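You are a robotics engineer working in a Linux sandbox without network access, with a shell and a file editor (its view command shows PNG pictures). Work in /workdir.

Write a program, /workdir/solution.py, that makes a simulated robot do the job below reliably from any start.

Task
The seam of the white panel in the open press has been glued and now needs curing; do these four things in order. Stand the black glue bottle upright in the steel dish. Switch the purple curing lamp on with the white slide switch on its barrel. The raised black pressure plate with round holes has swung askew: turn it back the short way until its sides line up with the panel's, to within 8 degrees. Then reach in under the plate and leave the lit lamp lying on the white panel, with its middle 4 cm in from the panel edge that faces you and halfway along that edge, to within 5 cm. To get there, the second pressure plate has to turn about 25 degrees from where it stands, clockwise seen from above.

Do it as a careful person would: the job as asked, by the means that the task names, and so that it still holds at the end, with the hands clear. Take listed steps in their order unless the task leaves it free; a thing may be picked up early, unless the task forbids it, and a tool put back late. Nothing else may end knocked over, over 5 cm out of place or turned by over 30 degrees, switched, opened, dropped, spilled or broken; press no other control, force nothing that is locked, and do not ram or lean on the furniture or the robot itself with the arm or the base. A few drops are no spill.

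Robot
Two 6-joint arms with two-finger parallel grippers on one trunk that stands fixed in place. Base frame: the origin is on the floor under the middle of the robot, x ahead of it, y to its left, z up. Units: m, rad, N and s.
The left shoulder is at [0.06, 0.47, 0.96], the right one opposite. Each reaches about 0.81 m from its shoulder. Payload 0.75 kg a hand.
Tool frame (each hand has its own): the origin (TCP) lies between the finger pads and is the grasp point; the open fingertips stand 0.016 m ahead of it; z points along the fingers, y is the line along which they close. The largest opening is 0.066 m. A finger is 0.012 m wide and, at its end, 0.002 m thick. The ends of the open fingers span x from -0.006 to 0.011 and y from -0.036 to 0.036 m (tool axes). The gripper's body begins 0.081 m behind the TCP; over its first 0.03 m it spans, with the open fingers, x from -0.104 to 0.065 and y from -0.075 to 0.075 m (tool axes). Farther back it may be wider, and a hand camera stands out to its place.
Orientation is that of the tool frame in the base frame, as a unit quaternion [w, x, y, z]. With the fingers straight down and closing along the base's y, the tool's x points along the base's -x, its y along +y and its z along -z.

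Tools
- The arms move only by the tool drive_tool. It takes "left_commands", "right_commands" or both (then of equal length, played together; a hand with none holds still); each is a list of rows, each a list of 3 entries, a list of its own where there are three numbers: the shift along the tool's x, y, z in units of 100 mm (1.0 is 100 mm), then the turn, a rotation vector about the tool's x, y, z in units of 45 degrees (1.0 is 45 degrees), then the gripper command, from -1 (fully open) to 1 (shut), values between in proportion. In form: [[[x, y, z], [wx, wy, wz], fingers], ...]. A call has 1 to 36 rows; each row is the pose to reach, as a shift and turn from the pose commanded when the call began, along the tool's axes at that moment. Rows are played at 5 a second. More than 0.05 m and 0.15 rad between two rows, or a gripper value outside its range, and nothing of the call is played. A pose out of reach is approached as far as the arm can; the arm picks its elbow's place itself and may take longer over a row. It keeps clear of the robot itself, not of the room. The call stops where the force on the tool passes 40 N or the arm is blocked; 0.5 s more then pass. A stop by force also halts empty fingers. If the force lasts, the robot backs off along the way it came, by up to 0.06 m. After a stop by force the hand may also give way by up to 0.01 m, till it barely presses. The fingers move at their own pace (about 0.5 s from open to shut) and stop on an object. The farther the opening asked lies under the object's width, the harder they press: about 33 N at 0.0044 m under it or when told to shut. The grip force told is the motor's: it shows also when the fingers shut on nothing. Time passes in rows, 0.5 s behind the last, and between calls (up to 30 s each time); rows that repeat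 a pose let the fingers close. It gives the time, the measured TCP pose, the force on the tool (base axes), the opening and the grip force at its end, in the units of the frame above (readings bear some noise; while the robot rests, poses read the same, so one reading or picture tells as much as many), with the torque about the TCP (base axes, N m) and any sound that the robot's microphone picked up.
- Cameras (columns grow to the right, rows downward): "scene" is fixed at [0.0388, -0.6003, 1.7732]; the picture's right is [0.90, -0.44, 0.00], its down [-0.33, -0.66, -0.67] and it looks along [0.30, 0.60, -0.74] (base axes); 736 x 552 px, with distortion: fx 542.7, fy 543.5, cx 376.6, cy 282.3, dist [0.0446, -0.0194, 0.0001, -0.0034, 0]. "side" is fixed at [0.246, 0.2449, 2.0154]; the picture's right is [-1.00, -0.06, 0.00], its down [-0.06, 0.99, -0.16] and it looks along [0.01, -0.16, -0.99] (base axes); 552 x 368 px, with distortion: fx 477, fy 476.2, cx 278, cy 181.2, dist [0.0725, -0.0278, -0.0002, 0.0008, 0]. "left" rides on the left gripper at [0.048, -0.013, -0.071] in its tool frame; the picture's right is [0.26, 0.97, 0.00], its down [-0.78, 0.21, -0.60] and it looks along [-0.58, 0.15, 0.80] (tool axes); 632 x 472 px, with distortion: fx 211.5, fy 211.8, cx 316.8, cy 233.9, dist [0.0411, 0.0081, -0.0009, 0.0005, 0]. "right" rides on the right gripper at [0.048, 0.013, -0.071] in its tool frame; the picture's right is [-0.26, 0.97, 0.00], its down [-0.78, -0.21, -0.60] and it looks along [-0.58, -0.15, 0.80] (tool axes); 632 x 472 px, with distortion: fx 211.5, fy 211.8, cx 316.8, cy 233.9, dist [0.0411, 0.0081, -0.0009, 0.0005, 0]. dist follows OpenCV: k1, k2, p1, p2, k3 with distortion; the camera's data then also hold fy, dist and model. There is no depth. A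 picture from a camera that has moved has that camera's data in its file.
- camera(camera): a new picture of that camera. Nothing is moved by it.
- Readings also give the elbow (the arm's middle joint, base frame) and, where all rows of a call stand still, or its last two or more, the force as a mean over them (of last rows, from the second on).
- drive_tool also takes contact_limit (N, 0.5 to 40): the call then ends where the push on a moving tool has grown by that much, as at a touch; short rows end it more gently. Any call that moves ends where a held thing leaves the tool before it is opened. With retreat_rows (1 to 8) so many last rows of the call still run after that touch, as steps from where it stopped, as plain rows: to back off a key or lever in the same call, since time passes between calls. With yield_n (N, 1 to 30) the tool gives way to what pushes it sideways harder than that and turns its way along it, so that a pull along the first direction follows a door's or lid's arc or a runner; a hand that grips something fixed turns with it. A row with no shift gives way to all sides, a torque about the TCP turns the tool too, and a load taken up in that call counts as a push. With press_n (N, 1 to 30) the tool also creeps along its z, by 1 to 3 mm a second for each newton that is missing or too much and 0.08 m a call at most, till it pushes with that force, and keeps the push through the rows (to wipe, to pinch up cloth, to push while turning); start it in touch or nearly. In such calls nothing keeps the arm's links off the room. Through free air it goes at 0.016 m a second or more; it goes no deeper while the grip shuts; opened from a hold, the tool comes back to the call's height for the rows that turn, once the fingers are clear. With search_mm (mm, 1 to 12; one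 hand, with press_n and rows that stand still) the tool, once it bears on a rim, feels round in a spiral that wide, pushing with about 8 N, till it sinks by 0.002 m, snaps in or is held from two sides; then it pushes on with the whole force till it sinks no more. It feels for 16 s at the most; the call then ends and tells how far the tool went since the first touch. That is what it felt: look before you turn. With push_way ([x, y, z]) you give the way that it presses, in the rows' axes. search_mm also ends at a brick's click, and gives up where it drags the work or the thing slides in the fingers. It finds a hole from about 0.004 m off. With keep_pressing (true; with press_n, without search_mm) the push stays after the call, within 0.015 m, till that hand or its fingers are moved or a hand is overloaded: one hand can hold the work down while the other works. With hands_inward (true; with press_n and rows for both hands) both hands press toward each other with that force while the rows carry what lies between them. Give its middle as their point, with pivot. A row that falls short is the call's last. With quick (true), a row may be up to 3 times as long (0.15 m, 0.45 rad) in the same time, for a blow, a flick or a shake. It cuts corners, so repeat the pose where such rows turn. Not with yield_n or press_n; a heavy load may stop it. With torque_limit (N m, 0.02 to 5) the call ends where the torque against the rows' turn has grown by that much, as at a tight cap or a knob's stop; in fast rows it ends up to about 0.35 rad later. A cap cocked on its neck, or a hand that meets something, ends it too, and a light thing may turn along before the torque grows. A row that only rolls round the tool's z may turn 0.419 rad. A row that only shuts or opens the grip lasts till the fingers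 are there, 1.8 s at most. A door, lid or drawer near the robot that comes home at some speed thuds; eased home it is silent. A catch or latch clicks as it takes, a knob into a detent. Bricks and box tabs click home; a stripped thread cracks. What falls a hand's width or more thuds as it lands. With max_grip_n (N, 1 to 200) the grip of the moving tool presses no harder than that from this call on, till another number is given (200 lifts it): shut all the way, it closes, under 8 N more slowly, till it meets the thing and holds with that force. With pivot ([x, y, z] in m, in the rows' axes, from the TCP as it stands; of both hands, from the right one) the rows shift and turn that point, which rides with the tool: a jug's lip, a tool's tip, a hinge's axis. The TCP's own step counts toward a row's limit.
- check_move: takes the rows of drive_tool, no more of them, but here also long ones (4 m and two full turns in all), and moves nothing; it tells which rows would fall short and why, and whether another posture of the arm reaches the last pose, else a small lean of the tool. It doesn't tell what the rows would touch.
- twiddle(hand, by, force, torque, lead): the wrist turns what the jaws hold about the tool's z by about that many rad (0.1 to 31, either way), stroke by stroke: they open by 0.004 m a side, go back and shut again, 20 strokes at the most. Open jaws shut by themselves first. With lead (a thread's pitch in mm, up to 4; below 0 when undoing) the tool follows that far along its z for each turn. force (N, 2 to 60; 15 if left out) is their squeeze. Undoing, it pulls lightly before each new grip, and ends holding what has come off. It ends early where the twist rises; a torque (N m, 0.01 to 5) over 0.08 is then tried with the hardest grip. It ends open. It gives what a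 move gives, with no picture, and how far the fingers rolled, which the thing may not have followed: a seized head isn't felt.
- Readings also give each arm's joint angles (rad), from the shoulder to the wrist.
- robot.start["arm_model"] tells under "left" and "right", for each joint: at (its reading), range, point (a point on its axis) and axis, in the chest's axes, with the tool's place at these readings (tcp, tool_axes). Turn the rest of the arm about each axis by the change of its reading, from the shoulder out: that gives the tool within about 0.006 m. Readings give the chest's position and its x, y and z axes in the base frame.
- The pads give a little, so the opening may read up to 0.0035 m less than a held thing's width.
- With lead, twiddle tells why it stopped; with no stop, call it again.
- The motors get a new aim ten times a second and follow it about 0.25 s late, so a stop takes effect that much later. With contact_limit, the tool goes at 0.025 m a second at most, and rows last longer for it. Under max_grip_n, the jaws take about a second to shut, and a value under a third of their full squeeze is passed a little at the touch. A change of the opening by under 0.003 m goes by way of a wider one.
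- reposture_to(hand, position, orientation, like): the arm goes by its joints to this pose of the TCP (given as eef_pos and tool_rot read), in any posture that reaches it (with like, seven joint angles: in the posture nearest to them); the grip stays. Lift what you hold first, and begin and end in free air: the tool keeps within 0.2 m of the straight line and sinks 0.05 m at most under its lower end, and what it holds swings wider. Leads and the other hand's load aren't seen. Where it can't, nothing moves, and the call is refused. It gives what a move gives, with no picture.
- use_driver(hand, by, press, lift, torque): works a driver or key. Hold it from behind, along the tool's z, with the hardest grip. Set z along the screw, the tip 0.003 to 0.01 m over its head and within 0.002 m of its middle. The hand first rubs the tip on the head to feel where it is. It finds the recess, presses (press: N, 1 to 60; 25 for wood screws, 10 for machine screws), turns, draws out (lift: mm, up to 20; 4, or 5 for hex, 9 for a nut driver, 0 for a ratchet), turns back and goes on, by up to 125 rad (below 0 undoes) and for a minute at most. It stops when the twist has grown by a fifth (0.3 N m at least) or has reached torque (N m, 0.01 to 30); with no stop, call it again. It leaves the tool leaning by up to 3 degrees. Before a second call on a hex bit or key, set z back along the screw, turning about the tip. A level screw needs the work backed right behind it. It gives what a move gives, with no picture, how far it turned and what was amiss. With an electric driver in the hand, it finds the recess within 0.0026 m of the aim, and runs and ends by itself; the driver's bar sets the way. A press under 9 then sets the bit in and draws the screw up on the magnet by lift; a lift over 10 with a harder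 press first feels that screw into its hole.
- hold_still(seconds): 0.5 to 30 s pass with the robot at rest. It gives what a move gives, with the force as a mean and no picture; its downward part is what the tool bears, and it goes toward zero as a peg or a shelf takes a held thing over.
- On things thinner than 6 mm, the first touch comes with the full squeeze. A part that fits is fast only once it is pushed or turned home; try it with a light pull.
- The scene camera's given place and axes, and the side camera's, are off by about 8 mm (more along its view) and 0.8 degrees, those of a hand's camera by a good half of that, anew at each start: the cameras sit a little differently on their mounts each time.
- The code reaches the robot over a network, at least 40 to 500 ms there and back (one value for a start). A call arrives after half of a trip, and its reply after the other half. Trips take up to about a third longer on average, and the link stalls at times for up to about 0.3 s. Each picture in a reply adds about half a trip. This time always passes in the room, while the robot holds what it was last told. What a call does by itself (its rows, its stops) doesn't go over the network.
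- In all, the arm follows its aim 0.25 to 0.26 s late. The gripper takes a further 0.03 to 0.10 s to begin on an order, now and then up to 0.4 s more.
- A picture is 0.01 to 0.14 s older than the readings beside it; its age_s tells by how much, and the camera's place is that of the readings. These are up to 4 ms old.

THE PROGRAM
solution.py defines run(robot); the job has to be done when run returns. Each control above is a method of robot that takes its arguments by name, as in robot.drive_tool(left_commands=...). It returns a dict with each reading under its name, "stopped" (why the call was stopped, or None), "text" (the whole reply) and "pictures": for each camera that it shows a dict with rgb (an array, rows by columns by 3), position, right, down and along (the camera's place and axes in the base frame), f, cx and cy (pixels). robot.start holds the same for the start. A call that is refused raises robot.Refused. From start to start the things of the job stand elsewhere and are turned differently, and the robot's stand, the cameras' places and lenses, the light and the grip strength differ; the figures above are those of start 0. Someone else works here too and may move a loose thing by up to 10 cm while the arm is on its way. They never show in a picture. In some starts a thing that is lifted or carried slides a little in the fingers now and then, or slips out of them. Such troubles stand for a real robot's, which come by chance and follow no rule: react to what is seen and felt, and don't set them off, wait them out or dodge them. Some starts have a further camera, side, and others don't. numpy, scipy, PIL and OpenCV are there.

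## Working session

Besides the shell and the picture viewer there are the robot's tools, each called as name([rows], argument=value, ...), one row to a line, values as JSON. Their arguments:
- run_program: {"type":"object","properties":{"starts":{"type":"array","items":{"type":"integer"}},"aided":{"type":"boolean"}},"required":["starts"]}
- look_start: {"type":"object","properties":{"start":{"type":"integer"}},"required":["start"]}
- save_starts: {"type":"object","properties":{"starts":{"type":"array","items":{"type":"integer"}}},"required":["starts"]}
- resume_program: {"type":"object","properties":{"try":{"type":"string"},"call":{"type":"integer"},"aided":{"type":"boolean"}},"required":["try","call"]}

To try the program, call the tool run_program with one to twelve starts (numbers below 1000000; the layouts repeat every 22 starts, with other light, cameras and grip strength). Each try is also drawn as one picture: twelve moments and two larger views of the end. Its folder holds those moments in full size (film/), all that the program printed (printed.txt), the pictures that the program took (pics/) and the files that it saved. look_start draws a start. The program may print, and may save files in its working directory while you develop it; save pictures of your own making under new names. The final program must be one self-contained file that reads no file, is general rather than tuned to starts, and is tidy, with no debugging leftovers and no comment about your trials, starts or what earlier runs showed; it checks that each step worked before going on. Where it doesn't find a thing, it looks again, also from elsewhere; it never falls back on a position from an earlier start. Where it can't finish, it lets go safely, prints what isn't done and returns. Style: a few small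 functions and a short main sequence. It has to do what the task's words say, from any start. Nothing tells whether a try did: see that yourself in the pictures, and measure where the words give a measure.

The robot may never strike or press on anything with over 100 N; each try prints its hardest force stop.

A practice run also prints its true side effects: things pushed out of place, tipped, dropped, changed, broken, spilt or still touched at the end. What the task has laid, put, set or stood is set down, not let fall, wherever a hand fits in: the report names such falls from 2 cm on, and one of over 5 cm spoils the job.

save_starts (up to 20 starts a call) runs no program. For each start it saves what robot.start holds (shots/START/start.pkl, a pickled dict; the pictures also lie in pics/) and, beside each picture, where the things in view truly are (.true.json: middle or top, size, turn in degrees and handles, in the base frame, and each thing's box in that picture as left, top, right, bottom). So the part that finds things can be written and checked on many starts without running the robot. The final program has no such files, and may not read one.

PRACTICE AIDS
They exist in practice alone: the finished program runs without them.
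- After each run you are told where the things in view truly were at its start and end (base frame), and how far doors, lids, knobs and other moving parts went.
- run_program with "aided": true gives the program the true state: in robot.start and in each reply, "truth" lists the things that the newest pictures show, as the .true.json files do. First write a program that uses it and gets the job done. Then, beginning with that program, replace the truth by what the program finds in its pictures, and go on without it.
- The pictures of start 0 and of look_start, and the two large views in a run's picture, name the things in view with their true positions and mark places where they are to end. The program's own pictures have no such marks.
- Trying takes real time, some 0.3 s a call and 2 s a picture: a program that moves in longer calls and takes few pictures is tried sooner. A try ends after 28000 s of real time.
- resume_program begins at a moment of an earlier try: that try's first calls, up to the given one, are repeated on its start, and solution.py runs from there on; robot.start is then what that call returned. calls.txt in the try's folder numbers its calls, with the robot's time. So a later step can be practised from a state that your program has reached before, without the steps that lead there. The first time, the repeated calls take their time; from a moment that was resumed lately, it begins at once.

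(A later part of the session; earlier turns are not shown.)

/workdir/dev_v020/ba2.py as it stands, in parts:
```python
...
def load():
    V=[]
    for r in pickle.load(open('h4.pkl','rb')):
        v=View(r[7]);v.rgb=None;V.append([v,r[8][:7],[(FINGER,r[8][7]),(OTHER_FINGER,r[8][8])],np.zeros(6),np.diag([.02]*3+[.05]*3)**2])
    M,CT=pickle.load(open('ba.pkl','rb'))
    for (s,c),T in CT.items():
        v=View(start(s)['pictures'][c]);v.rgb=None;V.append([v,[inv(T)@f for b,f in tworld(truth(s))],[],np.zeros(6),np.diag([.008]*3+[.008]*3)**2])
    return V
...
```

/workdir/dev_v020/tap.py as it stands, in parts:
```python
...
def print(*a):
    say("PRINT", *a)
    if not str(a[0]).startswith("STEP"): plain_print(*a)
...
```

```bash
cd /workdir && cat dev/p7_task.py
```

```text
# ---------------------------------------------------------------- looking around

FINDERS = {LAMP: find_lamp, DISH: find_dish, BOTTLE: find_bottle, PLATE: find_plate}
MIDDLES = {LAMP: (0, 0, 0.02), BOTTLE: (0, 0, 0.06), DISH: (0, 0, 0.04), PLATE: (-PLATE_HALF, 0, PLATE_Z)}
TABLE_SPOTS = {"left": [(-0.15, 0.27), (-0.17, 0.1), (-0.02, 0.27), (-0.18, -0.05)],
               "right": [(-0.17, -0.06), (-0.2, -0.22), (-0.17, 0.1), (-0.17, 0.25)]}


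class Places(dict):
    """The pose of each known body in the press's frame, and what else is known of the things."""

    def __init__(self):
        super().__init__({PRESS: np.eye(4), STAND: np.eye(4)})
        self.set_down = set()  # bodies that last left a hand on purpose
        self.lit = False  # whether the lamp's switch has been seen on, and not doubted since
        self.roll = 0  # quarter turns that would bring the lamp's switch to the top


def middle(body, places):
    return apply(places[body], np.array(MIDDLES[body]))[0]


def around_it(body, view, places):
    return [item for item in places.items() if item[0] is not body] + view.hiders


def in_sight(view, point, scene):
    """Whether a point is near the camera, in its picture and not hidden."""
    point = apply(inv(view.pose), point)
    return (np.linalg.norm(point) < 0.35 and view.shows(view.pixels(point), 20)[0]
            and first_hits(seen_from(view.pose, scene), point)[0][0] > 0.9)


def follow_hold(arm, view):
    """Bring the pose of the held thing in the hand up to date."""
    body, inner = arm.held
    if not arm.has_hold_of(body):
        raise Setback("the thing has slipped from its grip")
    scene = around_it(body, view, arm.places)
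    steady, slid = (locate(view, body, arm.tool(), (0.005, 0.001, 0.005, 0.02, turn, 0.02), scene, inner)
                    for turn in (0.04, 0.2))
    frame, evidence = slid if slid[1] > steady[1] + 10 else steady
    debug("hand", [steady[1], slid[1]], pose_vector(inv(arm.tool()) @ frame @ inv(inner)) * [1000, 1000, 1000, 57, 57, 57])
    if evidence > CONVINCING:
        arm.held = (body, inv(arm.tool()) @ frame)
    view.hiders.append((body, arm.tool() @ arm.held[1]))


def inspect_lamp(view, places):
    """Note which way up the lamp lies and whether it can still count as lit; gives the switch's slide."""
    scene = around_it(LAMP, view, places)
    roll = lamp_roll(view, places[LAMP], scene)
    places.roll = places.roll if roll is None else roll
    slide = np.nan if places.roll else switch_slide(view, places[LAMP], scene)
    places.lit = places.lit and not places.roll and not slide < 0.6
    debug("roll", places.roll, -9 if roll is None else roll, slide)
    return slide


def observe(arm, *wanted):
    """Look with a hand camera and bring the places and the hold up to date; the view's `seen` lists what was found."""
    view, places = arm.look(), arm.places
    view.seen, in_hand = [], [hand.held[0] for hand in (arm, arm.other) if hand.held]
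    if arm.held:
        follow_hold(arm, view)
    for body, find in FINDERS.items():
        if arm.calibrated and body not in in_hand:
            scene = around_it(body, view, places)
            widely = body in wanted or body not in places or in_sight(view, middle(body, places), scene)
            frame = find(view, scene, places.get(body), widely)
            if frame is not None:
                debug("seen", body, frame, places)
                places[body] = frame
                view.seen.append(body)
    view.slide = inspect_lamp(view, places) if LAMP in view.seen else np.nan
    return view


def viewpoint(arm, target, distance, avoid=()):
    """A posture from which the hand camera shows a point well, away from earlier camera positions."""
    yaw, pitch, roll, scale = choices(np.radians(range(-100, 101, 20)), np.radians(range(5, 96, 15)),
                                      [0, np.pi], [0.85, 1, 1.25])
    tools = aim(np.zeros(3), yaw, pitch, roll)
    sight = apply(arm.mount, unit(np.array([0, -0.45, 1])) * distance * scale[:, None])
    tools[:, :3, 3] = target - np.einsum("nij,nj->ni", tools[:, :3, :3], sight)
    eyes, joints = (tools @ arm.mount)[:, :3, 3], arm.reach(tools)
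    hiders = [(body, arm.places[body]) for body in (PRESS, PLATE)] + arm.other.bodies()
    probes = target + 0.05 * np.r_[np.eye(3), -np.eye(3)[:2]] + 0.005 * UP
    shown = np.mean([first_hits(seen_from(pose(probe), hiders), eyes - probe)[0] > 1 for probe in probes], 0)
    worth = 3 * shown - 2 * abs(unit(eyes - target)[:, 2] - 0.7) - 0.1 * abs(joints - arm.joints).sum(1)
    for eye in avoid:
        worth -= 2 * np.exp(-(np.linalg.norm(eyes - eye, axis=1) / 0.1) ** 2)
    room = arm.clearance(joints)
    if room.max() < 0.025:
        raise NoWay(f"the {arm.name} hand has no place to look from")
    return joints[np.argmax(np.where(room >= 0.025, worth, -np.inf))]


def scan(arm, *wanted):
    """Look with one hand from place after place until each wanted body has been seen afresh; gives those not seen."""
    missing, eyes = set(wanted), []
    spots = [np.r_[spot, TABLE_Z + 0.03] for spot in TABLE_SPOTS[arm.name]]
    arm.grip(OPEN)
    for count in range(len(spots) + 2):
        known = [middle(body, arm.places) for body in wanted if body in missing and body in arm.places]
        try:
            arm.go(viewpoint(arm, known[0] if known and count < 2 else spots[count % len(spots)], 0.24, eyes))
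        except NoWay:
            continue
        view = observe(arm, *missing)
        eyes.append(view.pose[:3, 3])
        missing -= set(view.seen)
        if not missing:
            break
    return missing


def survey(arm, *wanted):
    """See the wanted bodies afresh, with one hand's camera or else the other's."""
    for hand in (arm, arm.other):
        hand.other.park()
        wanted = scan(hand, *wanted)
        if not wanted:
            return
    raise Setback("a thing is nowhere to be seen")


def nearest_arm(arms, body):
    places = arms[0].places
    if body not in places:
        return arms[body is LAMP]
    return min(arms, key=lambda arm: np.linalg.norm(arm.shoulder[:2, 3] - places[body][:2, 3]))


# ---------------------------------------------------------------- picking up and putting down


class Grips:
    """Ways to take a body: tool poses in its frame before and after the fingers align it, and their drawbacks."""

    def __init__(self, body, before, after, costs, opening, standoff):
        self.body, self.before, self.after, self.costs = body, before, after, costs
        self.opening, self.standoff = opening, standoff


class Goals:
    """Poses at which a body may be put, their drawbacks, the height to come down from, and what it may stand in."""

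    def __init__(self, frames, costs, hover, touching=()):
        self.frames, self.costs, self.hover, self.touching = frames, costs, hover, list(touching)


def lowest(body, frame):
    return apply(frame, body.skin)[:, 2].min()


def bottle_grips():
    """Grips round the bottle's body, from all sides."""
    height, yaw, pitch, roll, short = choices([0.06, 0.074], headings(36), np.radians([8, 14, 20, 26, 32, 40, 48]),
                                              [0, np.pi], [0, 0.006])
    tools = aim(height[:, None] * UP, yaw, pitch, roll)
    tools[:, :3, 3] -= short[:, None] * tools[:, :3, 2]
    return Grips(BOTTLE, tools, tools, 0.6 * short + 0.005 * abs(pitch - 0.5), OPEN, 0.06)


def lamp_grips(spots, pitches, ends, opening=0.048):
    """Grips across the lamp at some spots along it, the fingers dipping toward either of its ends."""
    along, pitch, end, roll, lean, skew = choices(spots, np.radians(pitches), ends, [0, np.pi],
                                                  [-0.22, 0, 0.22], [-0.25, 0, 0.25])
    points = np.c_[along, 0 * along, 0.004 + 0.016 * np.sin(pitch) + 0.006 * np.cos(pitch)]
    after, before = aim(points, end, pitch, roll), spin(2, skew) @ spin(0, lean) @ aim(np.zeros(3), end, pitch, roll)
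    before[:, :3, 3] = points + 0.012 * abs(lean)[:, None] * UP
    costs = 0.04 * abs(lean) + 0.02 * abs(skew) + 0.04 * abs(along) + 0.01 * (along > 0.04)
    return Grips(LAMP, before, after, costs, opening, 0.045)


def pick_room(arm, grips, frame):
    """The room that each grip leaves on the way in; fingertips close to the support count as little room."""
    tools, floor = frame @ grips.before, lowest(grips.body, frame)
    contact = dict(opening=grips.opening, touching=[grips.body], floor=floor)
    tips = apply(tools, box((-0.0017, 0.0079), (-grips.opening / 2, grips.opening / 2), [0.016]))[..., 2].min(1)
    return np.min([arm.room(tools, backed(tools, grips.standoff / 2), **contact),
                   arm.room(backed(tools, grips.standoff), **contact) + 0.004, 8 * (tips - floor) + 0.005], 0)


def put_room(arm, grips, hold, goals):
    """The room that each goal leaves for coming down and for drawing back."""
    tools, floor = goals.frames @ hold, lowest(grips.body, goals.frames[0])
    contact = dict(opening=grips.opening, held=(grips.body, inv(hold)), touching=goals.touching, floor=floor)
    return np.minimum(arm.room(tools, raised(tools, goals.hover), **contact),
                      arm.room(backed(tools, grips.standoff), **contact))


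def best_goal(arm, grips, hold, goals, start, needed):
    """The worth and the pose of the roomiest goal that the wrist comes to from a tool pose without winding round."""
    room = put_room(arm, grips, hold, goals)
    winding = abs(arm.reach(goals.frames @ hold) - arm.reach(start)).max(1)
    usable = (room > needed) & ((winding < 2.6) | (grips.body is LAMP))
    worth = np.where(usable, room - goals.costs - 0.002 * winding, -np.inf)
    return worth.max(), goals.frames[np.argmax(worth)]


def plan_move(arms, grips, goals, needed):
    """The arm and the grip's index that bring a body to one of the goals with most room, or None."""
    frame, options = arms[0].places[grips.body], []
    for arm in arms:
        room = pick_room(arm, grips, frame)
        order = [index for index in np.argsort(grips.costs - room) if room[index] > needed]
        for index in order[:20] + order[20::1 + len(order) // 30]:
            worth, goal = best_goal(arm, grips, grips.after[index], goals, frame @ grips.after[index], needed)
            if worth > -np.inf:
                options.append((min(room[index], worth + 0.005) + 0.3 * worth - grips.costs[index], arm, index, goal))
    options.sort(key=lambda option: -option[0])
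    roomy_first = ROUTE_TRIES[:4], ROUTE_TRIES[4:6], ROUTE_TRIES[6:]
    for tries, (_, arm, index, goal) in itertools.product(roomy_first, options[:8]):
        hold = grips.after[index]
        with suppress(NoWay):
            ends = arm.reach(np.array([raised(frame @ grips.before[index], 0.008), raised(goal @ hold, goals.hover)]))
            arm.route(*ends, tries, opening=WIDTHS[grips.body], held=(grips.body, inv(hold)), floor=TABLE_Z)
            debug("plan", arm, _, frame @ grips.before[index], goal)
            return arm, index
    return None


def approach(arm, body, pose_on_body, opening, standoff):
    """Bring the tool to a standoff from its pose on a body, and see on the way that the body is still where it was."""
    arm.other.park()
    planned, roll = arm.places[body], arm.places.roll
    arm.grip(opening)
    for share in (0.65, 1):
        arm.go(arm.reach(standoff(planned @ pose_on_body)), share)
        view = observe(arm, body)
        if np.linalg.norm(pose_vector(inv(planned) @ arm.places[body]) * [1, 1, 1, 0.08, 0.08, 0.08]) > 0.02:
            raise Setback("the thing has been moved")
        if arm.places.roll != roll:
            raise Setback("the lamp lies another way up than it seemed")
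    if body not in view.seen:
        raise Setback("the thing is not in front of the hand")
    return view


def pick_up(arm, grips, index):
    """Take a body with one of the grips, make sure that it is held, and lift it off its support."""
    body, places = grips.body, arm.places
    approach(arm, body, grips.before[index], grips.opening, lambda tool: backed(tool, grips.standoff))
    tool = places[body] @ grips.before[index]
    arm.settle(backed(tool, grips.standoff / 2), 0.003)
    arm.settle(tool)
    arm.grip(0)
    debug("grip", arm)
    if not arm.has_hold_of(body):
        raise Setback("the fingers missed")
    arm.held = (body, inv(grips.after[index]))
    del places[body]
    places.set_down.discard(body)
    arm.glide(raised(arm.tool(), 0.008))


def still_there(witness, bodies):
    """Whether a free hand's camera finds the bodies where they were."""
    before = dict(witness.places)
    if bodies and scan(witness, *bodies):
        raise Setback("the place to put the thing is not to be seen")
    witness.park()
    return all(as_before(witness.places[body], before[body], 0.022) for body in bodies)


def touch_down(arm, goal, hover):
    """Lower the held body by feel from above a pose; says whether it rests at about that pose."""
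    tool = goal @ inv(arm.held[1])
    arm.settle(raised(tool, hover), 0.004)
    eased = arm.press_down(tool, 5, 0.02)
    if eased is not None and arm.tool()[2, 3] < tool[2, 3] + 0.012:
        arm.drive([eased])
        observe(arm)
        if (arm.tool() @ arm.held[1])[:3, 2] @ goal[:3, 2] > 0.985:
            return True
    arm.glide(raised(tool, hover))
    return False


def put_down(arm, grips, goals_now):
    """Carry the held body to the best of the goals, looking again on the way; set it down and draw back."""
    for _ in range(10):
        observe(arm)
        goals, hold = goals_now(), inv(arm.held[1])
        worth, goal = best_goal(arm, grips, hold, goals, arm.tool(), -0.002)
        if worth == -np.inf:
            raise Setback("there is no room to put the thing down")
        above = raised(goal @ hold, goals.hover)
        if arm.miss(above) > 0.015:
            arm.go(arm.reach(above), 0.6 if arm.miss(above) > 0.16 else 1, floor=TABLE_Z)
        elif still_there(arm.other, goals.touching) and touch_down(arm, goal, goals.hover):
            arm.held, arm.places[grips.body] = None, unspun(goal) if grips.body is BOTTLE else goal
            arm.places.set_down.add(grips.body)
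            arm.grip(grips.opening)
            arm.glide(backed(arm.tool(), grips.standoff))
            return
    raise Setback("the thing does not get to its place")


def move(arms, grips, goals_now, needed):
    """Take a body to one of the goals if there is a way with the needed room; says whether there was."""
    plan = plan_move(arms, grips, goals_now(), needed)
    if plan:
        pick_up(plan[0], grips, plan[1])
        put_down(plan[0], grips, goals_now)
    return bool(plan)


# ---------------------------------------------------------------- the four steps

LAMP_GOAL = np.array([-PANEL_HALF + 0.04, 0.0])
BOTTLE_GRIPS = bottle_grips()
REAR_GRIPS = lamp_grips([-0.06], [40, 44, 48, 53], [0])
ANY_GRIPS = lamp_grips([-0.062, -0.04, -0.015, 0.01, 0.028, 0.058], [40, 46, 53, 62, 75, 90], [0, np.pi])
SIDE_GRIPS = lamp_grips([-0.062, -0.04, -0.015, 0.058], [40, 46, 53, 62, 75, 90], [0, np.pi])
TOP_GRIPS = lamp_grips([-0.035, -0.018], [80, 90], [0, np.pi], 0.038)
OPEN_TABLE = flat_poses([-0.21, -0.23], np.arange(-0.25, 0.21, 0.05), TABLE_Z, headings(18))


def stand_bottle(arms):
    """Stand the bottle in the dish, and look at it there."""
    places = arms[0].places

    def in_dish():
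        frames = places[DISH] @ raised(spin(2, headings(30)), DISH_FLOOR)
        return Goals(frames, np.zeros(len(frames)), 0.055, [DISH])

    survey(nearest_arm(arms, BOTTLE), BOTTLE, DISH, *([] if LAMP in places else [LAMP]))
    if not bottle_stands(places) and move(arms, BOTTLE_GRIPS, in_dish, 0.002):
        survey(nearest_arm(arms, BOTTLE), BOTTLE, DISH)


def bottle_stands(places):
    return (BOTTLE in places.set_down and places[BOTTLE][2, 2] > 0.97
            and np.linalg.norm((places[BOTTLE] - places[DISH])[:2, 3]) < 0.045)


def fetch_lamp(arms):
    """Lay the lamp out in the open, turned so that a hand can take it from behind and bring it to the panel."""
    places, frames = arms[0].places, OPEN_TABLE[OPEN_TABLE[:, 0, 0] > -0.2]
    worth = np.full(len(frames), -np.inf)
    for arm, hold in itertools.product(arms, REAR_GRIPS.after[REAR_GRIPS.costs == REAR_GRIPS.costs.min()][:6]):
        room = put_room(arm, REAR_GRIPS, hold, Goals(frames, 0, 0.02))
        winding = abs(arm.reach(frames @ hold) - arm.reach(flat_pose(*LAMP_GOAL, PANEL_Z + 0.015) @ hold)).max(1)
        worth = np.fmax(worth, np.where(room > 0.011, room - 0.004 * winding, np.nan))
    frames, worth = frames[worth > -1], worth[worth > -1]
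    costs = 0.02 * np.linalg.norm((frames - places[LAMP])[:, :2, 3], axis=1) + 0.7 * (0.02 - worth)
    grips = SIDE_GRIPS if places.roll else ANY_GRIPS
    if not len(frames) or not move(arms, grips, lambda: Goals(frames, costs, 0.015), 0.002):
        raise Setback("no way to take the lamp")
    survey(nearest_arm(arms, LAMP), LAMP)


def right_lamp(arms):
    """Take the lamp that lies on its side, and set it down on an edge, rolled so far back that it settles upright."""
    places = arms[0].places
    frames = OPEN_TABLE @ pose(0.019 * UP, (0.93 * places.roll, 0, 0)) @ pose(-0.013 * UP)
    costs = 0.02 * np.linalg.norm((frames - places[LAMP])[:, :2, 3], axis=1)
    if move(arms, TOP_GRIPS, lambda: Goals(frames, costs, 0.015), 0.004):
        places.roll = 0
        survey(nearest_arm(arms, LAMP), LAMP)
    else:
        fetch_lamp(arms)


def fingertip_poses(point, yaw, pitch, roll, push):
    """Tool poses with the shut fingers' foremost corner in the push direction at a point."""
    tools = aim(point, yaw, pitch, roll)
    corners = box((-0.0017, 0.0079), (-0.003, 0.003), [0.016])
    weights = np.exp((push @ tools[:, :3, :3]) @ corners.T / 0.001)
    tools[:, :3, 3] -= np.einsum("nij,nj->ni", tools[:, :3, :3], weights @ corners / weights.sum(1, keepdims=True))
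    return tools


def plan_switch(arms):
    """The arm, and the tool's pose on the lamp, that press on the switch with most room, or None."""
    lamp = arms[0].places[LAMP]
    yaw, pitch, roll = np.radians(choices(range(0, 360, 15), [50, 60, 70, 80], range(0, 360, 30)))
    tools = fingertip_poses((SWITCH_OFF, 0, SWITCH_TOP), yaw, pitch, roll, -UP)
    eyes = (tools @ arms[0].mount)[:, :3, 3]
    costs = 0.015 * (1.4 - pitch) + 0.02 * (1 - unit(eyes)[:, 2])
    first, last = lamp @ tools, lamp @ flat_pose(0.015, 0) @ tools
    rooms = np.array([np.minimum(arm.room(first, last, opening=0, touching=[LAMP], floor=TABLE_Z),
                                 arm.room(raised(first, 0.035), opening=OPEN, touching=[LAMP])) for arm in arms])
    which, index = np.unravel_index(np.argmax(np.where(rooms > 0.01, rooms - costs, -1)), rooms.shape)
    debug("plan", arms[which], rooms[which, index], lamp @ tools[index], lamp)
    return (arms[which], tools[index]) if rooms[which, index] > 0.01 else None


def stroke_switch(arm, on_switch):
    """Press the shut fingertips on the switch and draw them toward the lamp's tip."""
    tool, way = arm.places[LAMP] @ on_switch, arm.places[LAMP][:3, 0]
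    arm.grip(0)
    arm.settle(raised(tool, 0.012))
    if arm.press_down(tool, 13, 0.007) is None:
        raise Setback("the fingers missed the switch")
    arm.inch(way, SWITCH_TRAVEL + 0.005)
    arm.inch(unit(UP + 0.3 * way), 0.005)
    arm.glide(raised(arm.tool(), 0.025))
    arm.grip(OPEN)


def light_lamp(arms):
    """Slide the lamp's switch on, first bringing the lamp within reach if need be, and look at the switch."""
    places = arms[0].places
    survey(nearest_arm(arms, LAMP), LAMP)
    if places.roll:
        right_lamp(arms)
        return
    plan = plan_switch(arms)
    if not plan:
        fetch_lamp(arms)
        plan = plan_switch(arms)
    if not plan:
        raise Setback("no way to reach the switch")
    arm, on_switch = plan
    view = approach(arm, LAMP, on_switch, OPEN, lambda tool: raised(tool, 0.035))
    for _ in range(2):
        debug("switch", view.slide)
        if LAMP in view.seen and not places.roll and not view.slide > 0.8:
            stroke_switch(arm, on_switch)
            view = observe(arm, LAMP)
    debug("switch", view.slide)
    places.lit = view.slide > 0.8


def push_plate(arms, goal):
    """Push the near side of the plate, at the end that stands out, as far as turns it to an angle; gives the arm."""
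    places = arms[0].places
    askew = yaw_of(places[PLATE])
    for arm in arms:
        arm.park()
    yaw, pitch, roll = np.radians(choices(range(-30, 31, 10), [0, 10, 20], range(0, 360, 45)))
    tools = fingertip_poses((-PLATE_TOUCH, 0.095 * np.sign(askew), PLATE_Z), yaw, pitch, roll, np.array([1.0, 0, 0]))
    before = places[PLATE] @ flat_pose(-0.035, 0) @ tools
    rooms = np.array([arm.room(before, places[PLATE] @ tools, opening=0, touching=[PLATE]) for arm in arms])
    stretch = np.nan_to_num([np.maximum(1.3 - arm.reach(tools)[:, 2], 0) for arm in arms], nan=10)
    costs = 0.03 * stretch + 0.01 * abs(yaw) + 0.01 * abs(pitch - 0.2)
    which, index = np.unravel_index(np.argmax(rooms - costs), rooms.shape)
    if rooms[which, index] < 0.005:
        raise NoWay("no way to reach the plate")
    arm, tool = arms[which], tools[index]
    debug("plan", arm, rooms[which][index], tool, np.eye(4))
    arm.grip(0)
    arm.go(arm.reach(before[index]))
    observe(arm)
    arm.settle(places[PLATE] @ flat_pose(-0.01, 0) @ tool)
    for turn in np.r_[np.linspace(askew, goal, 2 + int(abs(askew) / 0.08))[1:], goal, goal]:
        if (spin(2, turn) @ tool - arm.tool())[0, 3] > 0.0015:
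            arm.glide(spin(2, turn) @ tool, 0.006)
            debug("push", arm, spin(2, turn) @ tool)
        places[PLATE] = spin(2, turn)
    arm.glide(flat_pose(-0.05, 0) @ arm.tool())
    return arm


def square_plate(arms):
    """Push and look until the plate is square; what one push falls short or goes too far is made up for in the next."""
    places, further = arms[0].places, 0.0
    for _ in range(3):
        askew = yaw_of(places[PLATE])
        arm = push_plate(arms, -further * np.sign(askew)) if abs(askew) > np.radians(3) else nearest_arm(arms, LAMP)
        survey(arm, PLATE)
        if abs(yaw_of(places[PLATE])) < np.radians(3):
            break
        further = np.clip(further + yaw_of(places[PLATE]) * np.sign(askew), -0.1, 0.1)


def plate_is_square(places):
    return PLATE in places and abs(yaw_of(places[PLATE])) < np.radians(5)


def lay_lamp(arms):
    """Lay the lit lamp on the panel, by way of the open table if need be, and look at it there."""
    places = arms[0].places

    def on_panel():
        frames = flat_poses(LAMP_GOAL[0] + np.array([0, 0.005]), LAMP_GOAL[1:], PANEL_Z, np.radians(range(-40, 41, 10)))
        return Goals(frames, 0.003 * abs(frames[:, 1, 0]) - 0.5 * (frames[:, 0, 3] - LAMP_GOAL[0]), 0.015)

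    survey(nearest_arm(arms, LAMP), LAMP)
    if not places.lit:
        light_lamp(arms)
    elif not lamp_lies(places):
        if not move(arms, REAR_GRIPS, on_panel, 0.01 if places[LAMP][2, 3] < 0.9 else 0.002):
            fetch_lamp(arms)
            move(arms, REAR_GRIPS, on_panel, 0.002)
        survey(nearest_arm(arms, LAMP), LAMP)


def lamp_lies(places):
    return (LAMP in places.set_down and abs(places[LAMP][2, 3] - PANEL_Z) < 0.012
            and np.linalg.norm(places[LAMP][:2, 3] - LAMP_GOAL) < 0.035)


# ---------------------------------------------------------------- setting up, recovering, the main sequence

FIXED = ("scene", "side")


def give_up_hold(arm, opening):
    """Lower whatever is between the fingers until it rests, open them, and expect the thing right below."""
    if arm.held:
        with suppress(Setback):
            if arm.opening > 0.01:
                arm.press_down(arm.tool(), 5, arm.tool()[2, 3] - TABLE_Z - 0.01)
        body, frame = arm.held[0], arm.tool() @ arm.held[1]
        over_panel = frame[2, 3] > 0.95 and abs(frame[:2, 3]).max() < PANEL_HALF + 0.02
        arm.held, arm.places[body] = None, levelled(frame, PANEL_Z if over_panel else TABLE_Z)
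        arm.grip(opening)


def let_go(arm):
    """Set down what the hand still holds, at the nearest free spot of the table or else right below, and draw back."""
    if arm.held:
        grips = BOTTLE_GRIPS if arm.held[0] is BOTTLE else ANY_GRIPS
        nearby = 0.05 * np.linalg.norm((OPEN_TABLE - arm.tool())[:, :2, 3], axis=1)
        try:
            arm.drive([arm.command] * 3)
            put_down(arm, grips, lambda: Goals(OPEN_TABLE, nearby, 0.015))
        except Setback:
            give_up_hold(arm, grips.opening)
    if arm.calibrated and arm.clearance(arm.joints[None])[0] < 0.015:
        arm.grip(max(arm.fingers, 0.048) if arm.opening > 0.005 else 0)
        ways = np.array([backed(arm.tool(), 0.04), raised(arm.tool(), 0.04), flat_pose(-0.04, 0) @ arm.tool()])
        arm.glide(ways[np.argmax(arm.clearance(arm.reach(ways)))])


def find_press(arms):
    """Find the press with the fixed cameras, or else with all cameras after swinging the hands inward."""
    robot, places = arms[0].robot, arms[0].places
    names = [name for name in FIXED if name in robot.start["pictures"]]
    for swing in (1, 1, -2):
        hiders = arms[0].bodies() + arms[1].bodies()
        views = {name: View(robot.camera(camera=name)["pictures"][name]) for name in names}
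        fits = [fit_press(view, hiders, 0.008 if name in FIXED else 0.04) for name, view in views.items()]
        quality, press, askew = max(fits, key=lambda fit: fit[0])
        debug("press", quality, press[:2, 3], np.degrees(askew))
        if quality > 35:
            places.update({STAND: inv(press), PLATE: spin(2, askew)})
            return True
        names = list(robot.start["pictures"])
        for arm in arms:
            arm.follow([arm.joints - swing * np.array([0.2 * arm.side, 0.05, 0, 0, 0.1, 0])], 0.02)
    return False


def take_bearings(arms):
    """Find the press, and have each hand's camera find out from it where the hand truly is."""
    if PLATE not in arms[0].places and not find_press(arms):
        raise Setback("the press is not to be seen")
    for arm in arms:
        if not arm.calibrated:
            arm.park()
            observe(arm)
        if not arm.calibrated:
            scan(arm, PLATE)
    if not all(arm.calibrated for arm in arms):
        raise Setback("a hand's camera does not recognise the press")


def carry_out(work, holds, arms):
    """Work at a step until it is seen to hold, getting clear after each setback; says whether it does."""
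    for _ in range(10):
        try:
            work(arms)
            if holds(arms[0].places):
                return True
        except Setback as setback:
            print(f"Setback: {setback}.")
            for arm in arms:
                with suppress(Setback):
                    let_go(arm)
    return False


STEPS = [("finding the press", take_bearings, lambda places: PLATE in places),
         ("standing the glue bottle in the dish", stand_bottle, bottle_stands),
         ("switching the lamp on", light_lamp, lambda places: places.lit),
         ("lining the plate up with the panel", square_plate, plate_is_square),
         ("laying the lamp on the panel", lay_lamp, lamp_lies)]


def run(robot):
    """Take the steps in their order, going back to any that is later seen to have come undone."""
    places = Places()
    arms = [Arm(robot, name, places) for name in ("left", "right")]
    arms[0].other, arms[1].other = arms[1], arms[0]
    for name, work, holds in 2 * STEPS:
        debug("step", name)
        if not holds(places) and not carry_out(work, holds, arms):
            print("Not done:", "; ".join(step for step, _, done in STEPS if step == name or not done(places)))
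            break
    for arm in arms:
        with suppress(Setback):
            if arm.calibrated:
                arm.park()
```

```bash
cd /workdir/dev && cat t30.py rl.py ev.py build.sh final.py dbg.py sim3.py; ls /workdir; ls /workdir/runs 2>/dev/null | tail -30
```

```text
# bottle evidence: (required found, required total, optional found, optional total) for true and false fits
from rp import *
import glob,os
g2=load('p6_find.py','p7_task.py','dbg.py')
ff=g['fine_fit'];last=[None]
def fine(view,layout,used,x,prior,spread,reaches=(6,4,3)):
    r=ff(view,layout,used,x,prior,spread,reaches)
    m=Match(view,layout,used,r[0])
    if len(m.pixels):
        o,s=m.edges(np.zeros(len(x)),3);f=s*(abs(o)<m.tolerance);k=m.contrast==0
        last[0]=(f[~k].sum(),(~k).sum(),f[k].sum(),k.sum())
    else: last[0]=(0,0,0,0)
    return r
g['fine_fit']=fine
def test(v,scene,guess):
    centre,leeway=pose(apply(guess,.06*UP)[0]),(.007,.007,.003,.02,.02,.02)
    if guess[2,2]<.97: leeway=(.007,.007,.004,.06,.06,.09)
    fr,ev=locate(v,BOTTLE,centre,leeway,scene,inv(centre)@guess)
    foot,_,sh,_,cap=shades(v,v.grey,BOTTLE,fr,scene)
    return fr,last[0],(foot,sh,cap)
runs=[os.path.basename(d) for p in('01[158]_*','020_*') for d in sorted(glob.glob('/workdir/runs/'+p)) if 'start31' not in d]
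P=[];N=[];rng=np.random.default_rng(0)
for run in runs[int(sys.argv[1])::2]:
    V=views(run)
    for i,v in enumerate(V):
        if BOTTLE not in v.places or v.held: continue
        B=v.places[BOTTLE];scene=[it for it in v.places.items() if it[0] is not BOTTLE]+v.hiders
        p=apply(inv(v.pose)@B,.06*UP)
        if np.linalg.norm(p)<.3 and v.shows(v.pixels(p),20)[0] and first_hits(seen_from(v.pose,scene),p)[0][0]>.9:
            fr,c,s=test(v,scene,B);P.append((run,i,np.linalg.norm(p),np.linalg.norm((fr-B)[:3,3]),*c,*s))
        if rng.random()<.22:
            for k,se in enumerate(bottle_searches(scene)):
                for gs in bottle_guesses(v,scene,se):
                    fr,c,s=test(v,scene,gs);N.append((run,i,k,np.linalg.norm(apply(fr,.06*UP)-apply(B,.06*UP)),*c,*s))
pickle.dump((P,N),open(f'bev{sys.argv[1]}.pkl','wb'))
# replay the hand looks of logged runs through the current code
from mock import *
import pickle,types
g=load('p6_find.py','p7_task.py','dbg.py');globals().update(g)
BODY=dict(press=PRESS,stand=STAND,plate=PLATE,lamp=LAMP,bottle=BOTTLE,dish=DISH)
RUNS=['009_start0','009_start19']+[f'010_start{k}' for k in range(1,7)]
def replay(run,fn):
    st,L=pickle.load(open(f'/workdir/runs/{run}/log.pkl','rb'))
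    rb=types.SimpleNamespace(start=st);first=[e for e in L if e[0]=='view'][0]
    places=Places();arms={n:Arm(rb,n,places) for n in('left','right')}
    arms['left'].other,arms['right'].other=arms['right'],arms['left'];places[STAND]=first[4]['stand'];i=0
    for e in L:
        if e[0]=='drive_tool':
            a=arms['left' if 'left_commands' in e[1] else 'right'];q=a.reading;t=a.tool();a.read(e[2])
            a.spread=a.spread+.02*min(max(np.linalg.norm((a.tool()-t)[:3,3]),.3*abs(a.reading-q).max()),1)*DRIFT_SPREAD
        elif e[0]=='camera': rb.camera=lambda camera,r=e[2]:r
        elif e[0]=='view':
            a=arms[e[1]];places.clear();places.update({BODY[k]:f for k,f in e[4].items()})
            a.held=e[5] and (BODY[e[5][0]],inv(e[6])@e[5][1]);fn(i,a,e);i+=1
def stats(run):
    R=[]
    def fn(i,a,e):
        got=[];g['debug']=lambda k,*x:got.append(x) if k=='look' else 0
        v=a.look();_,_,before,found,share=got[-1];d=pose_vector(inv(before)@a.tool());o=pose_vector(inv(e[6])@a.tool())
        R.append((i,found,share,np.linalg.norm(d[:3])*1e3,np.linalg.norm(d[3:])*57,np.linalg.norm(o[:3])*1e3))
    replay(run,fn);return np.array(R)
if __name__=='__main__':
    A=[]
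    for run in sys.argv[1:] or RUNS:
        R=stats(run);A.append(R)
        print(run,' '.join(f'{r[0]:.0f}:{r[1]:.0f}/{r[2]*100:.0f}/{r[3]:.0f}/{r[5]:.0f}' for r in R if r[2]<.6 or r[3]==0 or r[5]>5 or (r[3]>6 and r[1]<150)),flush=True)
    A=np.vstack(A);print(len(A),'share pct',np.percentile(A[:,2],[5,25,50,75]).round(2),'rejected',(A[:,3]==0).sum(),'median d',np.median(A[A[:,3]>0,3]).round(2))
# ev.py RUN.. : per try: looks, rejected looks, big corrections, jumps of things between sightings, misses, peak force
import pickle,sys,glob,re,numpy as np
for pat in sys.argv[1:]:
  for d in sorted(glob.glob(f'/workdir/runs/{pat}*')):
    L=open(d+'/say.txt').read().split('\n');last={};out=[];n=-1;big=[]
    for l in L:
        w=l.split()
        if l.startswith('look'):
            n=int(w[1])
            if float(w[-4])>9 and n>1: big.append(f'{n}:{w[-4]}/{w[-2]}/{w[-1]}')
        if l.startswith('grip'): last.pop('bottle' if float(w[1])>.035 else 'lamp',None)
        m=re.match(r'  seen (lamp|dish|bottle) \[(.*)\]',l)
        if m:
            p=np.array(m[2].split(),float)
            if m[1] in last and np.linalg.norm(p-last[m[1]])>.016: out.append(f'{n}:{m[1]}{np.round((p-last[m[1]])*1000).astype(int).tolist()}')
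            last[m[1]]=p
        if l.startswith('switch'): out.append('sw'+w[1])
        if l.startswith('down'): out.append('dn'+re.findall(r'[-\d.]+',l)[2]+'/'+w[-1])
    st,G=pickle.load(open(d+'/log.pkl','rb'))
    F=max(np.linalg.norm(e[2][h+'_contact_force']) for e in G if e[0]=='drive_tool' for h in('left','right'))
    print(d[14:],n+1,f'F{F:.0f}',' '.join(out),'| big',' '.join(big))
#!/bin/sh
cd /workdir/dev; cat p1_geom.py p2_model.py p3_vision.py p4_kin.py p5_arm.py p6_find.py p7_task.py dbg.py tap.py "$@" > ../solution.py
import ast,glob,re
s=''.join(open(f).read() for f in sorted(glob.glob('/workdir/dev/p?_*.py')))
s=re.sub(r'^ *debug\(.*\n','',s,flags=re.M)
for a,b in (('        before = self.tool()\n        if found','        if found'),('for count in range(5):','for _ in range(5):')):
    assert s.count(a)==1,a
    s=s.replace(a,b)
s=s.rstrip()+'\n'
t=ast.parse(s)
for fn in [n for n in ast.walk(t) if isinstance(n,ast.FunctionDef)]:
    st={n.id for n in ast.walk(fn) if isinstance(n,ast.Name) and isinstance(n.ctx,ast.Store)}|{a.arg for a in fn.args.args}
    ld={n.id for n in ast.walk(fn) if isinstance(n,ast.Name) and isinstance(n.ctx,ast.Load)}
    if st-ld-{'_','self'}: print('unused in',fn.name,st-ld-{'_','self'})
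ld={n.id for n in ast.walk(t) if isinstance(n,ast.Name) and isinstance(n.ctx,ast.Load)}|{n.attr for n in ast.walk(t) if isinstance(n,ast.Attribute) and isinstance(n.ctx,ast.Load)}
df={n.name for n in ast.walk(t) if isinstance(n,(ast.FunctionDef,ast.ClassDef))}|{n.id for b in t.body if isinstance(b,ast.Assign) for n in ast.walk(b) if isinstance(n,ast.Name) and isinstance(n.ctx,ast.Store)}|{a.asname or a.name for n in t.body if isinstance(n,(ast.Import,ast.ImportFrom)) for a in n.names}|{n.attr for n in ast.walk(t) if isinstance(n,ast.Attribute) and isinstance(n.ctx,ast.Store)}
print('never used',df-ld)
open('/workdir/solution.py','w').write(s);print(len(s.split('\n')),'lines, longest',max(map(len,s.split('\n'))))

import pickle, warnings
warnings.filterwarnings("ignore", "Gimbal")
LOG = []
NAMES = {LAMP: "lamp", BOTTLE: "bottle", DISH: "dish", PLATE: "plate"}
def say(*a):
    LOG.append(("say", " ".join(map(str, a))))
def ypr(T):
    return Rotation.from_matrix(T[:3, :3] @ TOOL_AXES[:3, :3].T).as_euler("ZYX", degrees=True).round()
def debug(kind, *a):
    if kind == "look":
        arm, view, before, found, share = a
        d = pose_vector(inv(before) @ arm.tool())
        LOG.append(("view", arm.name, view.pose, view.hiders and [(0, f) for _, f in view.hiders], {NAMES.get(b, "press" if b is PRESS else "stand"): f for b, f in arm.places.items()}, arm.held and (NAMES[arm.held[0]], arm.tool() @ arm.held[1]), arm.tool()))
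        say("look", sum(e[0] == "view" for e in LOG) - 1, arm.name[0], arm.tool()[:3, 3].round(3), ypr(arm.tool()), "d", round(np.linalg.norm(d[:3]) * 1000, 1), round(np.linalg.norm(d[3:]) * 57.3, 1), round(found), round(share, 2))
    elif kind == "settle":
        say("settle", a[2], round(a[0].miss(a[1]) * 1000, 1), (a[0].friction * 1000).round())
    elif kind == "route":
        if len(a[2]) > 2: say("route", a[1], len(a[2]))
    elif kind == "plan":
        say("plan", a[0].name, round(a[1] * 1000), a[2][:3, 3].round(3), ypr(a[2]), "to", a[3][:3, 3].round(3), round(np.degrees(yaw_of(a[3]))))
    elif kind == "seen":
        b, f, places = a
        say("  seen", NAMES[b], f[:3, 3].round(3), round(np.degrees(yaw_of(f)), 1), round(f[2, 2], 2))
    elif kind == "down":
        say("down", ((a[0].tool()[:3, 3] - a[1]) * 1000).round(1), round(a[2] * 1000))
    elif kind == "push":
        say("push", ((a[0].tool() - a[1])[:3, 3] * 1000).round(1))
    elif kind == "step":
        say("PRINT STEP", a[0])
    elif kind == "grip":
        say("grip", a[0].opening)
    elif kind == "plate":
        say("    plate", round(a[0]), round(np.degrees(yaw_of(a[1])), 1))
    elif kind in ("bottle", "lamp", "dish"):
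        say("    " + kind, *[np.round(v, 2).tolist() for v in a])
    else:
        say(kind, *[np.round(v, 1 if kind == "hand" else 2).tolist() for v in a])
class Tap:
    def __init__(self, robot):
        self.robot, self.start, self.truth = robot, robot.start, robot.start.get("truth")
        self.Refused = robot.Refused
    def __getattr__(self, name):
        def call(**k):
            r = getattr(self.robot, name)(**k)
            LOG.append((name, k, r))
            if r.get("truth"): self.truth = r["truth"]
            if r.get("stopped"): say("STOPPED", r["text"][:400])
            return r
        return call
def named(things):
    o = {}
    for t in things:
        for k, n in dict(bottle='glue bottle', dish='dish', lamp='curing lamp', plate='pressure plate', panel='cover panel', switch='lamp switch').items():
            if t['name'].endswith(n): o[k] = t
    return o
def true_places(things):
    tr = named(things); base = inv(flat_pose(*tr['panel']['centre'][:2]))
    places = {PRESS: np.eye(4), STAND: base, PLATE: flat_pose(0, 0, 0, np.radians(tr['plate']['now']))}
    for k, b in (('bottle', BOTTLE), ('dish', DISH), ('lamp', LAMP)):
        if k in tr: places[b] = base @ flat_pose(*tr[k]['centre'][:2], .8, np.radians(tr[k]['yaw']))
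    return places
from sim import *
pf=Arm.follow;C=[]
def follow(s,path,pace):
    if s.held and len(path)>10:
        F=s.tool(np.array(path))@s.held[1];C.append((s.held[0] is LAMP,F))
    elif not s.held and C and C[-1] is not None: C.append(None)
    pf(s,path,pace)
Arm.follow=follow
import io,contextlib
for n in map(int,sys.argv[1:]):
    del C[:]
    with contextlib.redirect_stdout(io.StringIO()) as o: one(n)
    out=[];cur=[]
    for c in C+[None]:
        if c is None:
            if cur:
                F=np.vstack([f for _,f in cur]);P=F[:,:3,3]
                if cur[0][0]: out.append(f"t{np.degrees(np.arccos(F[:,2,2].min().clip(-1,1))):.0f} z{P[:,2].max():.2f}")
            cur=[]
        else: cur.append(c)
    print(' '.join(o.getvalue().split()).rstrip('| '),'   ',', '.join(out),flush=True)
dev
dev_v011
dev_v015
dev_v018
dev_v019
dev_v020
m0.png
m1.png
pics
runs
shots
solution.py
start0
tab.py
016_start15
016_start4
016_start8
017_start0
017_start10
017_start7
018_start22
018_start23
018_start24
018_start25
018_start26
018_start28
018_start30
018_start33
018_start38
018_start39
019_start0
019_start15
019_start4
019_start9
020_start27
020_start29
020_start31
020_start32
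020_start34
020_start35
020_start36
020_start37
020_start42
020_start46
```

```bash
cd /workdir/dev && cat > t31.py <<'E'
import pickle,numpy as np
P=[];N=[]
for k in (0,1):
    p,n=pickle.load(open(f'bev{k}.pkl','rb'));P+=p;N+=n
Pn=[r[:2] for r in P];Nn=[r[:2] for r in N]
P=np.array([r[2:] for r in P],float);N=np.array([r[2:] for r in N],float)
print(len(P),len(N))
def shade(A):
    foot,sh,cap=A[:,6:9].T
    return (sh<.65)&np.where(np.isnan(cap),foot<.72,cap>sh+.12)
def ev(A,w,wf=1):
    rf,rt,of,ot=A[:,2:6].T
    return 2*rf-rt+wf*of-w*(ot-of)
good=P[:,1]<.012
false=N[:,1]>.03
print('P good',good.sum(),'shade ok',shade(P)[good].mean(),'false',false.sum(),'shade pass',shade(N)[false].sum())
for w,wf in ((1,1),(.5,1),(.25,1),(0,1),(0,.5),(.25,.5),(0,0),(.5,.5),(.3,.7)):
    ep=ev(P,w,wf)[good&shade(P)];en=ev(N,w,wf)[false&shade(N)]
    print(w,wf,'pos pct',np.percentile(ep,[1,2,5,10,25,50]).round(),'neg top',np.sort(en)[::-1][:8].round(), 'pos<negmax',(ep<en.max()).sum())
i=np.argsort(ev(P,1))
for k in i[:30]: print(Pn[k],P[k].round(2).tolist(),good[k],shade(P)[k])
print()
i=np.argsort(-ev(N,0.25)*(false&shade(N)))
for k in i[:12]: print(Nn[k],N[k].round(2).tolist())
E
python t31.py
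```

```text
140 1644
P good 131 shade ok 1.0 false 1326 shade pass 259
1 1 pos pct [-8. -5.  1. 18. 35. 55.] neg top [27. 27. 21. 19. 18. 16. 16. 15.] pos<negmax 23
0.5 1 pos pct [13. 15. 23. 32. 46. 63.] neg top [39. 38. 37. 29. 27. 25. 25. 24.] pos<negmax 20
0.25 1 pos pct [21. 24. 33. 39. 52. 67.] neg top [47. 45. 42. 39. 38. 34. 33. 32.] pos<negmax 24
0 1 pos pct [26. 27. 42. 46. 59. 72.] neg top [57. 51. 51. 51. 47. 45. 45. 43.] pos<negmax 30
0 0.5 pos pct [14. 16. 19. 26. 34. 45.] neg top [29. 28. 27. 26. 26. 26. 26. 26.] pos<negmax 21
0.25 0.5 pos pct [10. 10. 12. 19. 26. 40.] neg top [22. 21. 19. 18. 17. 17. 17. 16.] pos<negmax 20
0 0 pos pct [-17. -15.  -9.  -3.   5.  12.] neg top [18. 14. 13. 13. 12. 11. 11. 11.] pos<negmax 78
0.5 0.5 pos pct [ 0.  1.  5. 11. 21. 37.] neg top [16. 16. 14. 14. 14. 12. 12. 12.] pos<negmax 22
0.3 0.7 pos pct [12. 13. 20. 26. 36. 51.] neg top [30. 28. 27. 22. 22. 22. 21. 20.] pos<negmax 23
('020_start29', 32) [0.14, 0.01, 21.74, 65.0, 31.73, 82.0, 0.42, 0.46, 0.8] False True
('020_start29', 24) [0.14, 0.02, 25.81, 70.0, 32.41, 85.0, 0.41, 0.46, 0.8] False True
('020_start46', 11) [0.2, 0.01, 26.0, 39.0, 29.85, 98.0, 0.37, 0.51, 0.94] True True
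('020_start29', 40) [0.14, 0.02, 30.94, 69.0, 33.47, 81.0, 0.42, 0.46, 0.8] False True
('020_start29', 36) [0.14, 0.01, 29.39, 39.0, 27.44, 84.0, 0.57, 0.47, 0.82] True True
('011_start12', 9) [0.2, 0.01, 47.01, 56.0, 29.08, 101.0, 0.45, 0.46, 0.87] True True
('018_start24', 12) [0.24, 0.01, 29.0, 35.0, 28.31, 84.0, 0.38, 0.52, 0.96] True True
('020_start29', 28) [0.14, 0.0, 28.09, 53.0, 37.75, 81.0, 0.56, 0.47, 0.81] True True
('020_start29', 16) [0.14, 0.01, 26.88, 53.0, 42.95, 87.0, 0.71, 0.47, 0.81] True True
('020_start29', 19) [0.25, 0.0, 16.83, 27.0, 18.48, 43.0, 0.82, 0.47, 0.9] True True
('020_start29', 39) [0.28, 0.01, 17.11, 28.0, 20.37, 45.0, 0.73, 0.54, 0.93] True True
('020_start29', 15) [0.25, 0.01, 13.11, 22.0, 23.63, 47.0, 0.79, 0.51, 0.89] True True
('018_start28', 12) [0.2, 0.0, 16.12, 27.0, 58.21, 114.0, 0.88, 0.47, 0.86] True True
('020_start29', 43) [0.25, 0.0, 33.35, 42.0, 18.18, 46.0, nan, 0.49, 0.93] True True
('020_start29', 44) [0.14, 0.01, 28.65, 56.0, 50.18, 85.0, 0.63, 0.47, 0.78] True True
('020_start29', 6) [0.2, 0.0, 24.0, 41.0, 39.3, 68.0, 0.48, 0.5, 0.89] True True
('020_start29', 20) [0.14, 0.01, 28.98, 53.0, 50.34, 88.0, 0.7, 0.47, 0.79] True True
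('020_start29', 31) [0.27, 0.0, 25.56, 29.0, 14.95, 34.0, nan, 0.47, 0.91] True True
('020_start29', 23) [0.29, 0.0, 24.88, 27.0, 15.76, 35.0, nan, 0.48, 0.92] True True
('018_start23', 7) [0.14, 0.0, 16.0, 28.0, 48.41, 81.0, 0.47, 0.46, 0.86] True True
('018_start23', 4) [0.15, 0.01, 18.0, 30.0, 47.9, 81.0, 0.46, 0.45, 0.86] True True
('020_start29', 25) [0.2, 0.0, 45.12, 60.0, 29.58, 67.0, 0.78, 0.48, 0.94] True True
('018_start25', 3) [0.2, 0.0, 0.0, 21.0, 46.0, 48.0, 0.64, 0.52, nan] True True
('020_start29', 35) [0.25, 0.0, 31.29, 51.0, 30.64, 49.0, nan, 0.48, 0.94] True True
('020_start29', 33) [0.2, 0.0, 42.26, 54.0, 28.64, 63.0, 0.61, 0.49, 0.95] True True
('015_start20', 3) [0.15, 0.0, 17.04, 29.0, 51.33, 82.0, 0.48, 0.51, 0.83] True True
('020_start29', 5) [0.13, 0.01, 17.0, 30.0, 55.41, 87.0, 0.5, 0.48, 0.83] True True
('011_start7', 4) [0.15, 0.02, 14.86, 42.0, 63.0, 85.0, 0.46, 0.5, 0.84] False True
('020_start29', 9) [0.14, 0.01, 21.2, 36.0, 54.42, 86.0, 0.47, 0.51, 0.84] True True
('011_start9', 9) [0.2, 0.0, 24.0, 35.0, 59.71, 103.0, 0.4, 0.53, 0.95] True True

('011_start10', 9) [1.0, 0.05, 8.0, 20.0, 61.16, 100.0, 0.83, 0.56, 0.94]
('018_start28', 11) [1.0, 0.05, 11.0, 16.0, 45.3, 70.0, 0.87, 0.59, 0.96]
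('018_start28', 11) [1.0, 0.05, 10.0, 15.0, 42.35, 63.0, 0.87, 0.58, 0.93]
('011_start10', 9) [1.0, 0.05, 12.0, 23.0, 49.97, 98.0, 0.85, 0.45, 0.84]
('015_start16', 10) [1.0, 0.04, 15.0, 25.0, 45.92, 97.0, 0.91, 0.59, 0.92]
('011_start11', 9) [0.0, 0.04, 15.36, 34.0, 41.44, 59.0, 0.97, 0.52, 0.89]
('015_start16', 10) [1.0, 0.05, 16.1, 26.0, 39.26, 91.0, 0.92, 0.58, 0.91]
('020_start36', 10) [1.0, 0.05, 12.0, 18.0, 39.04, 90.0, 0.96, 0.58, 0.88]
('020_start29', 21) [1.0, 0.28, 13.0, 13.0, 26.0, 55.0, 0.37, 0.35, nan]
('018_start30', 10) [1.0, 0.05, 13.0, 21.0, 38.43, 91.0, 0.93, 0.57, 0.88]
('018_start39', 17) [1.0, 0.54, 11.0, 16.0, 25.86, 39.0, 0.69, 0.61, nan]
('015_start16', 12) [1.0, 0.29, 11.0, 11.0, 21.65, 38.0, 0.35, 0.34, nan]
```

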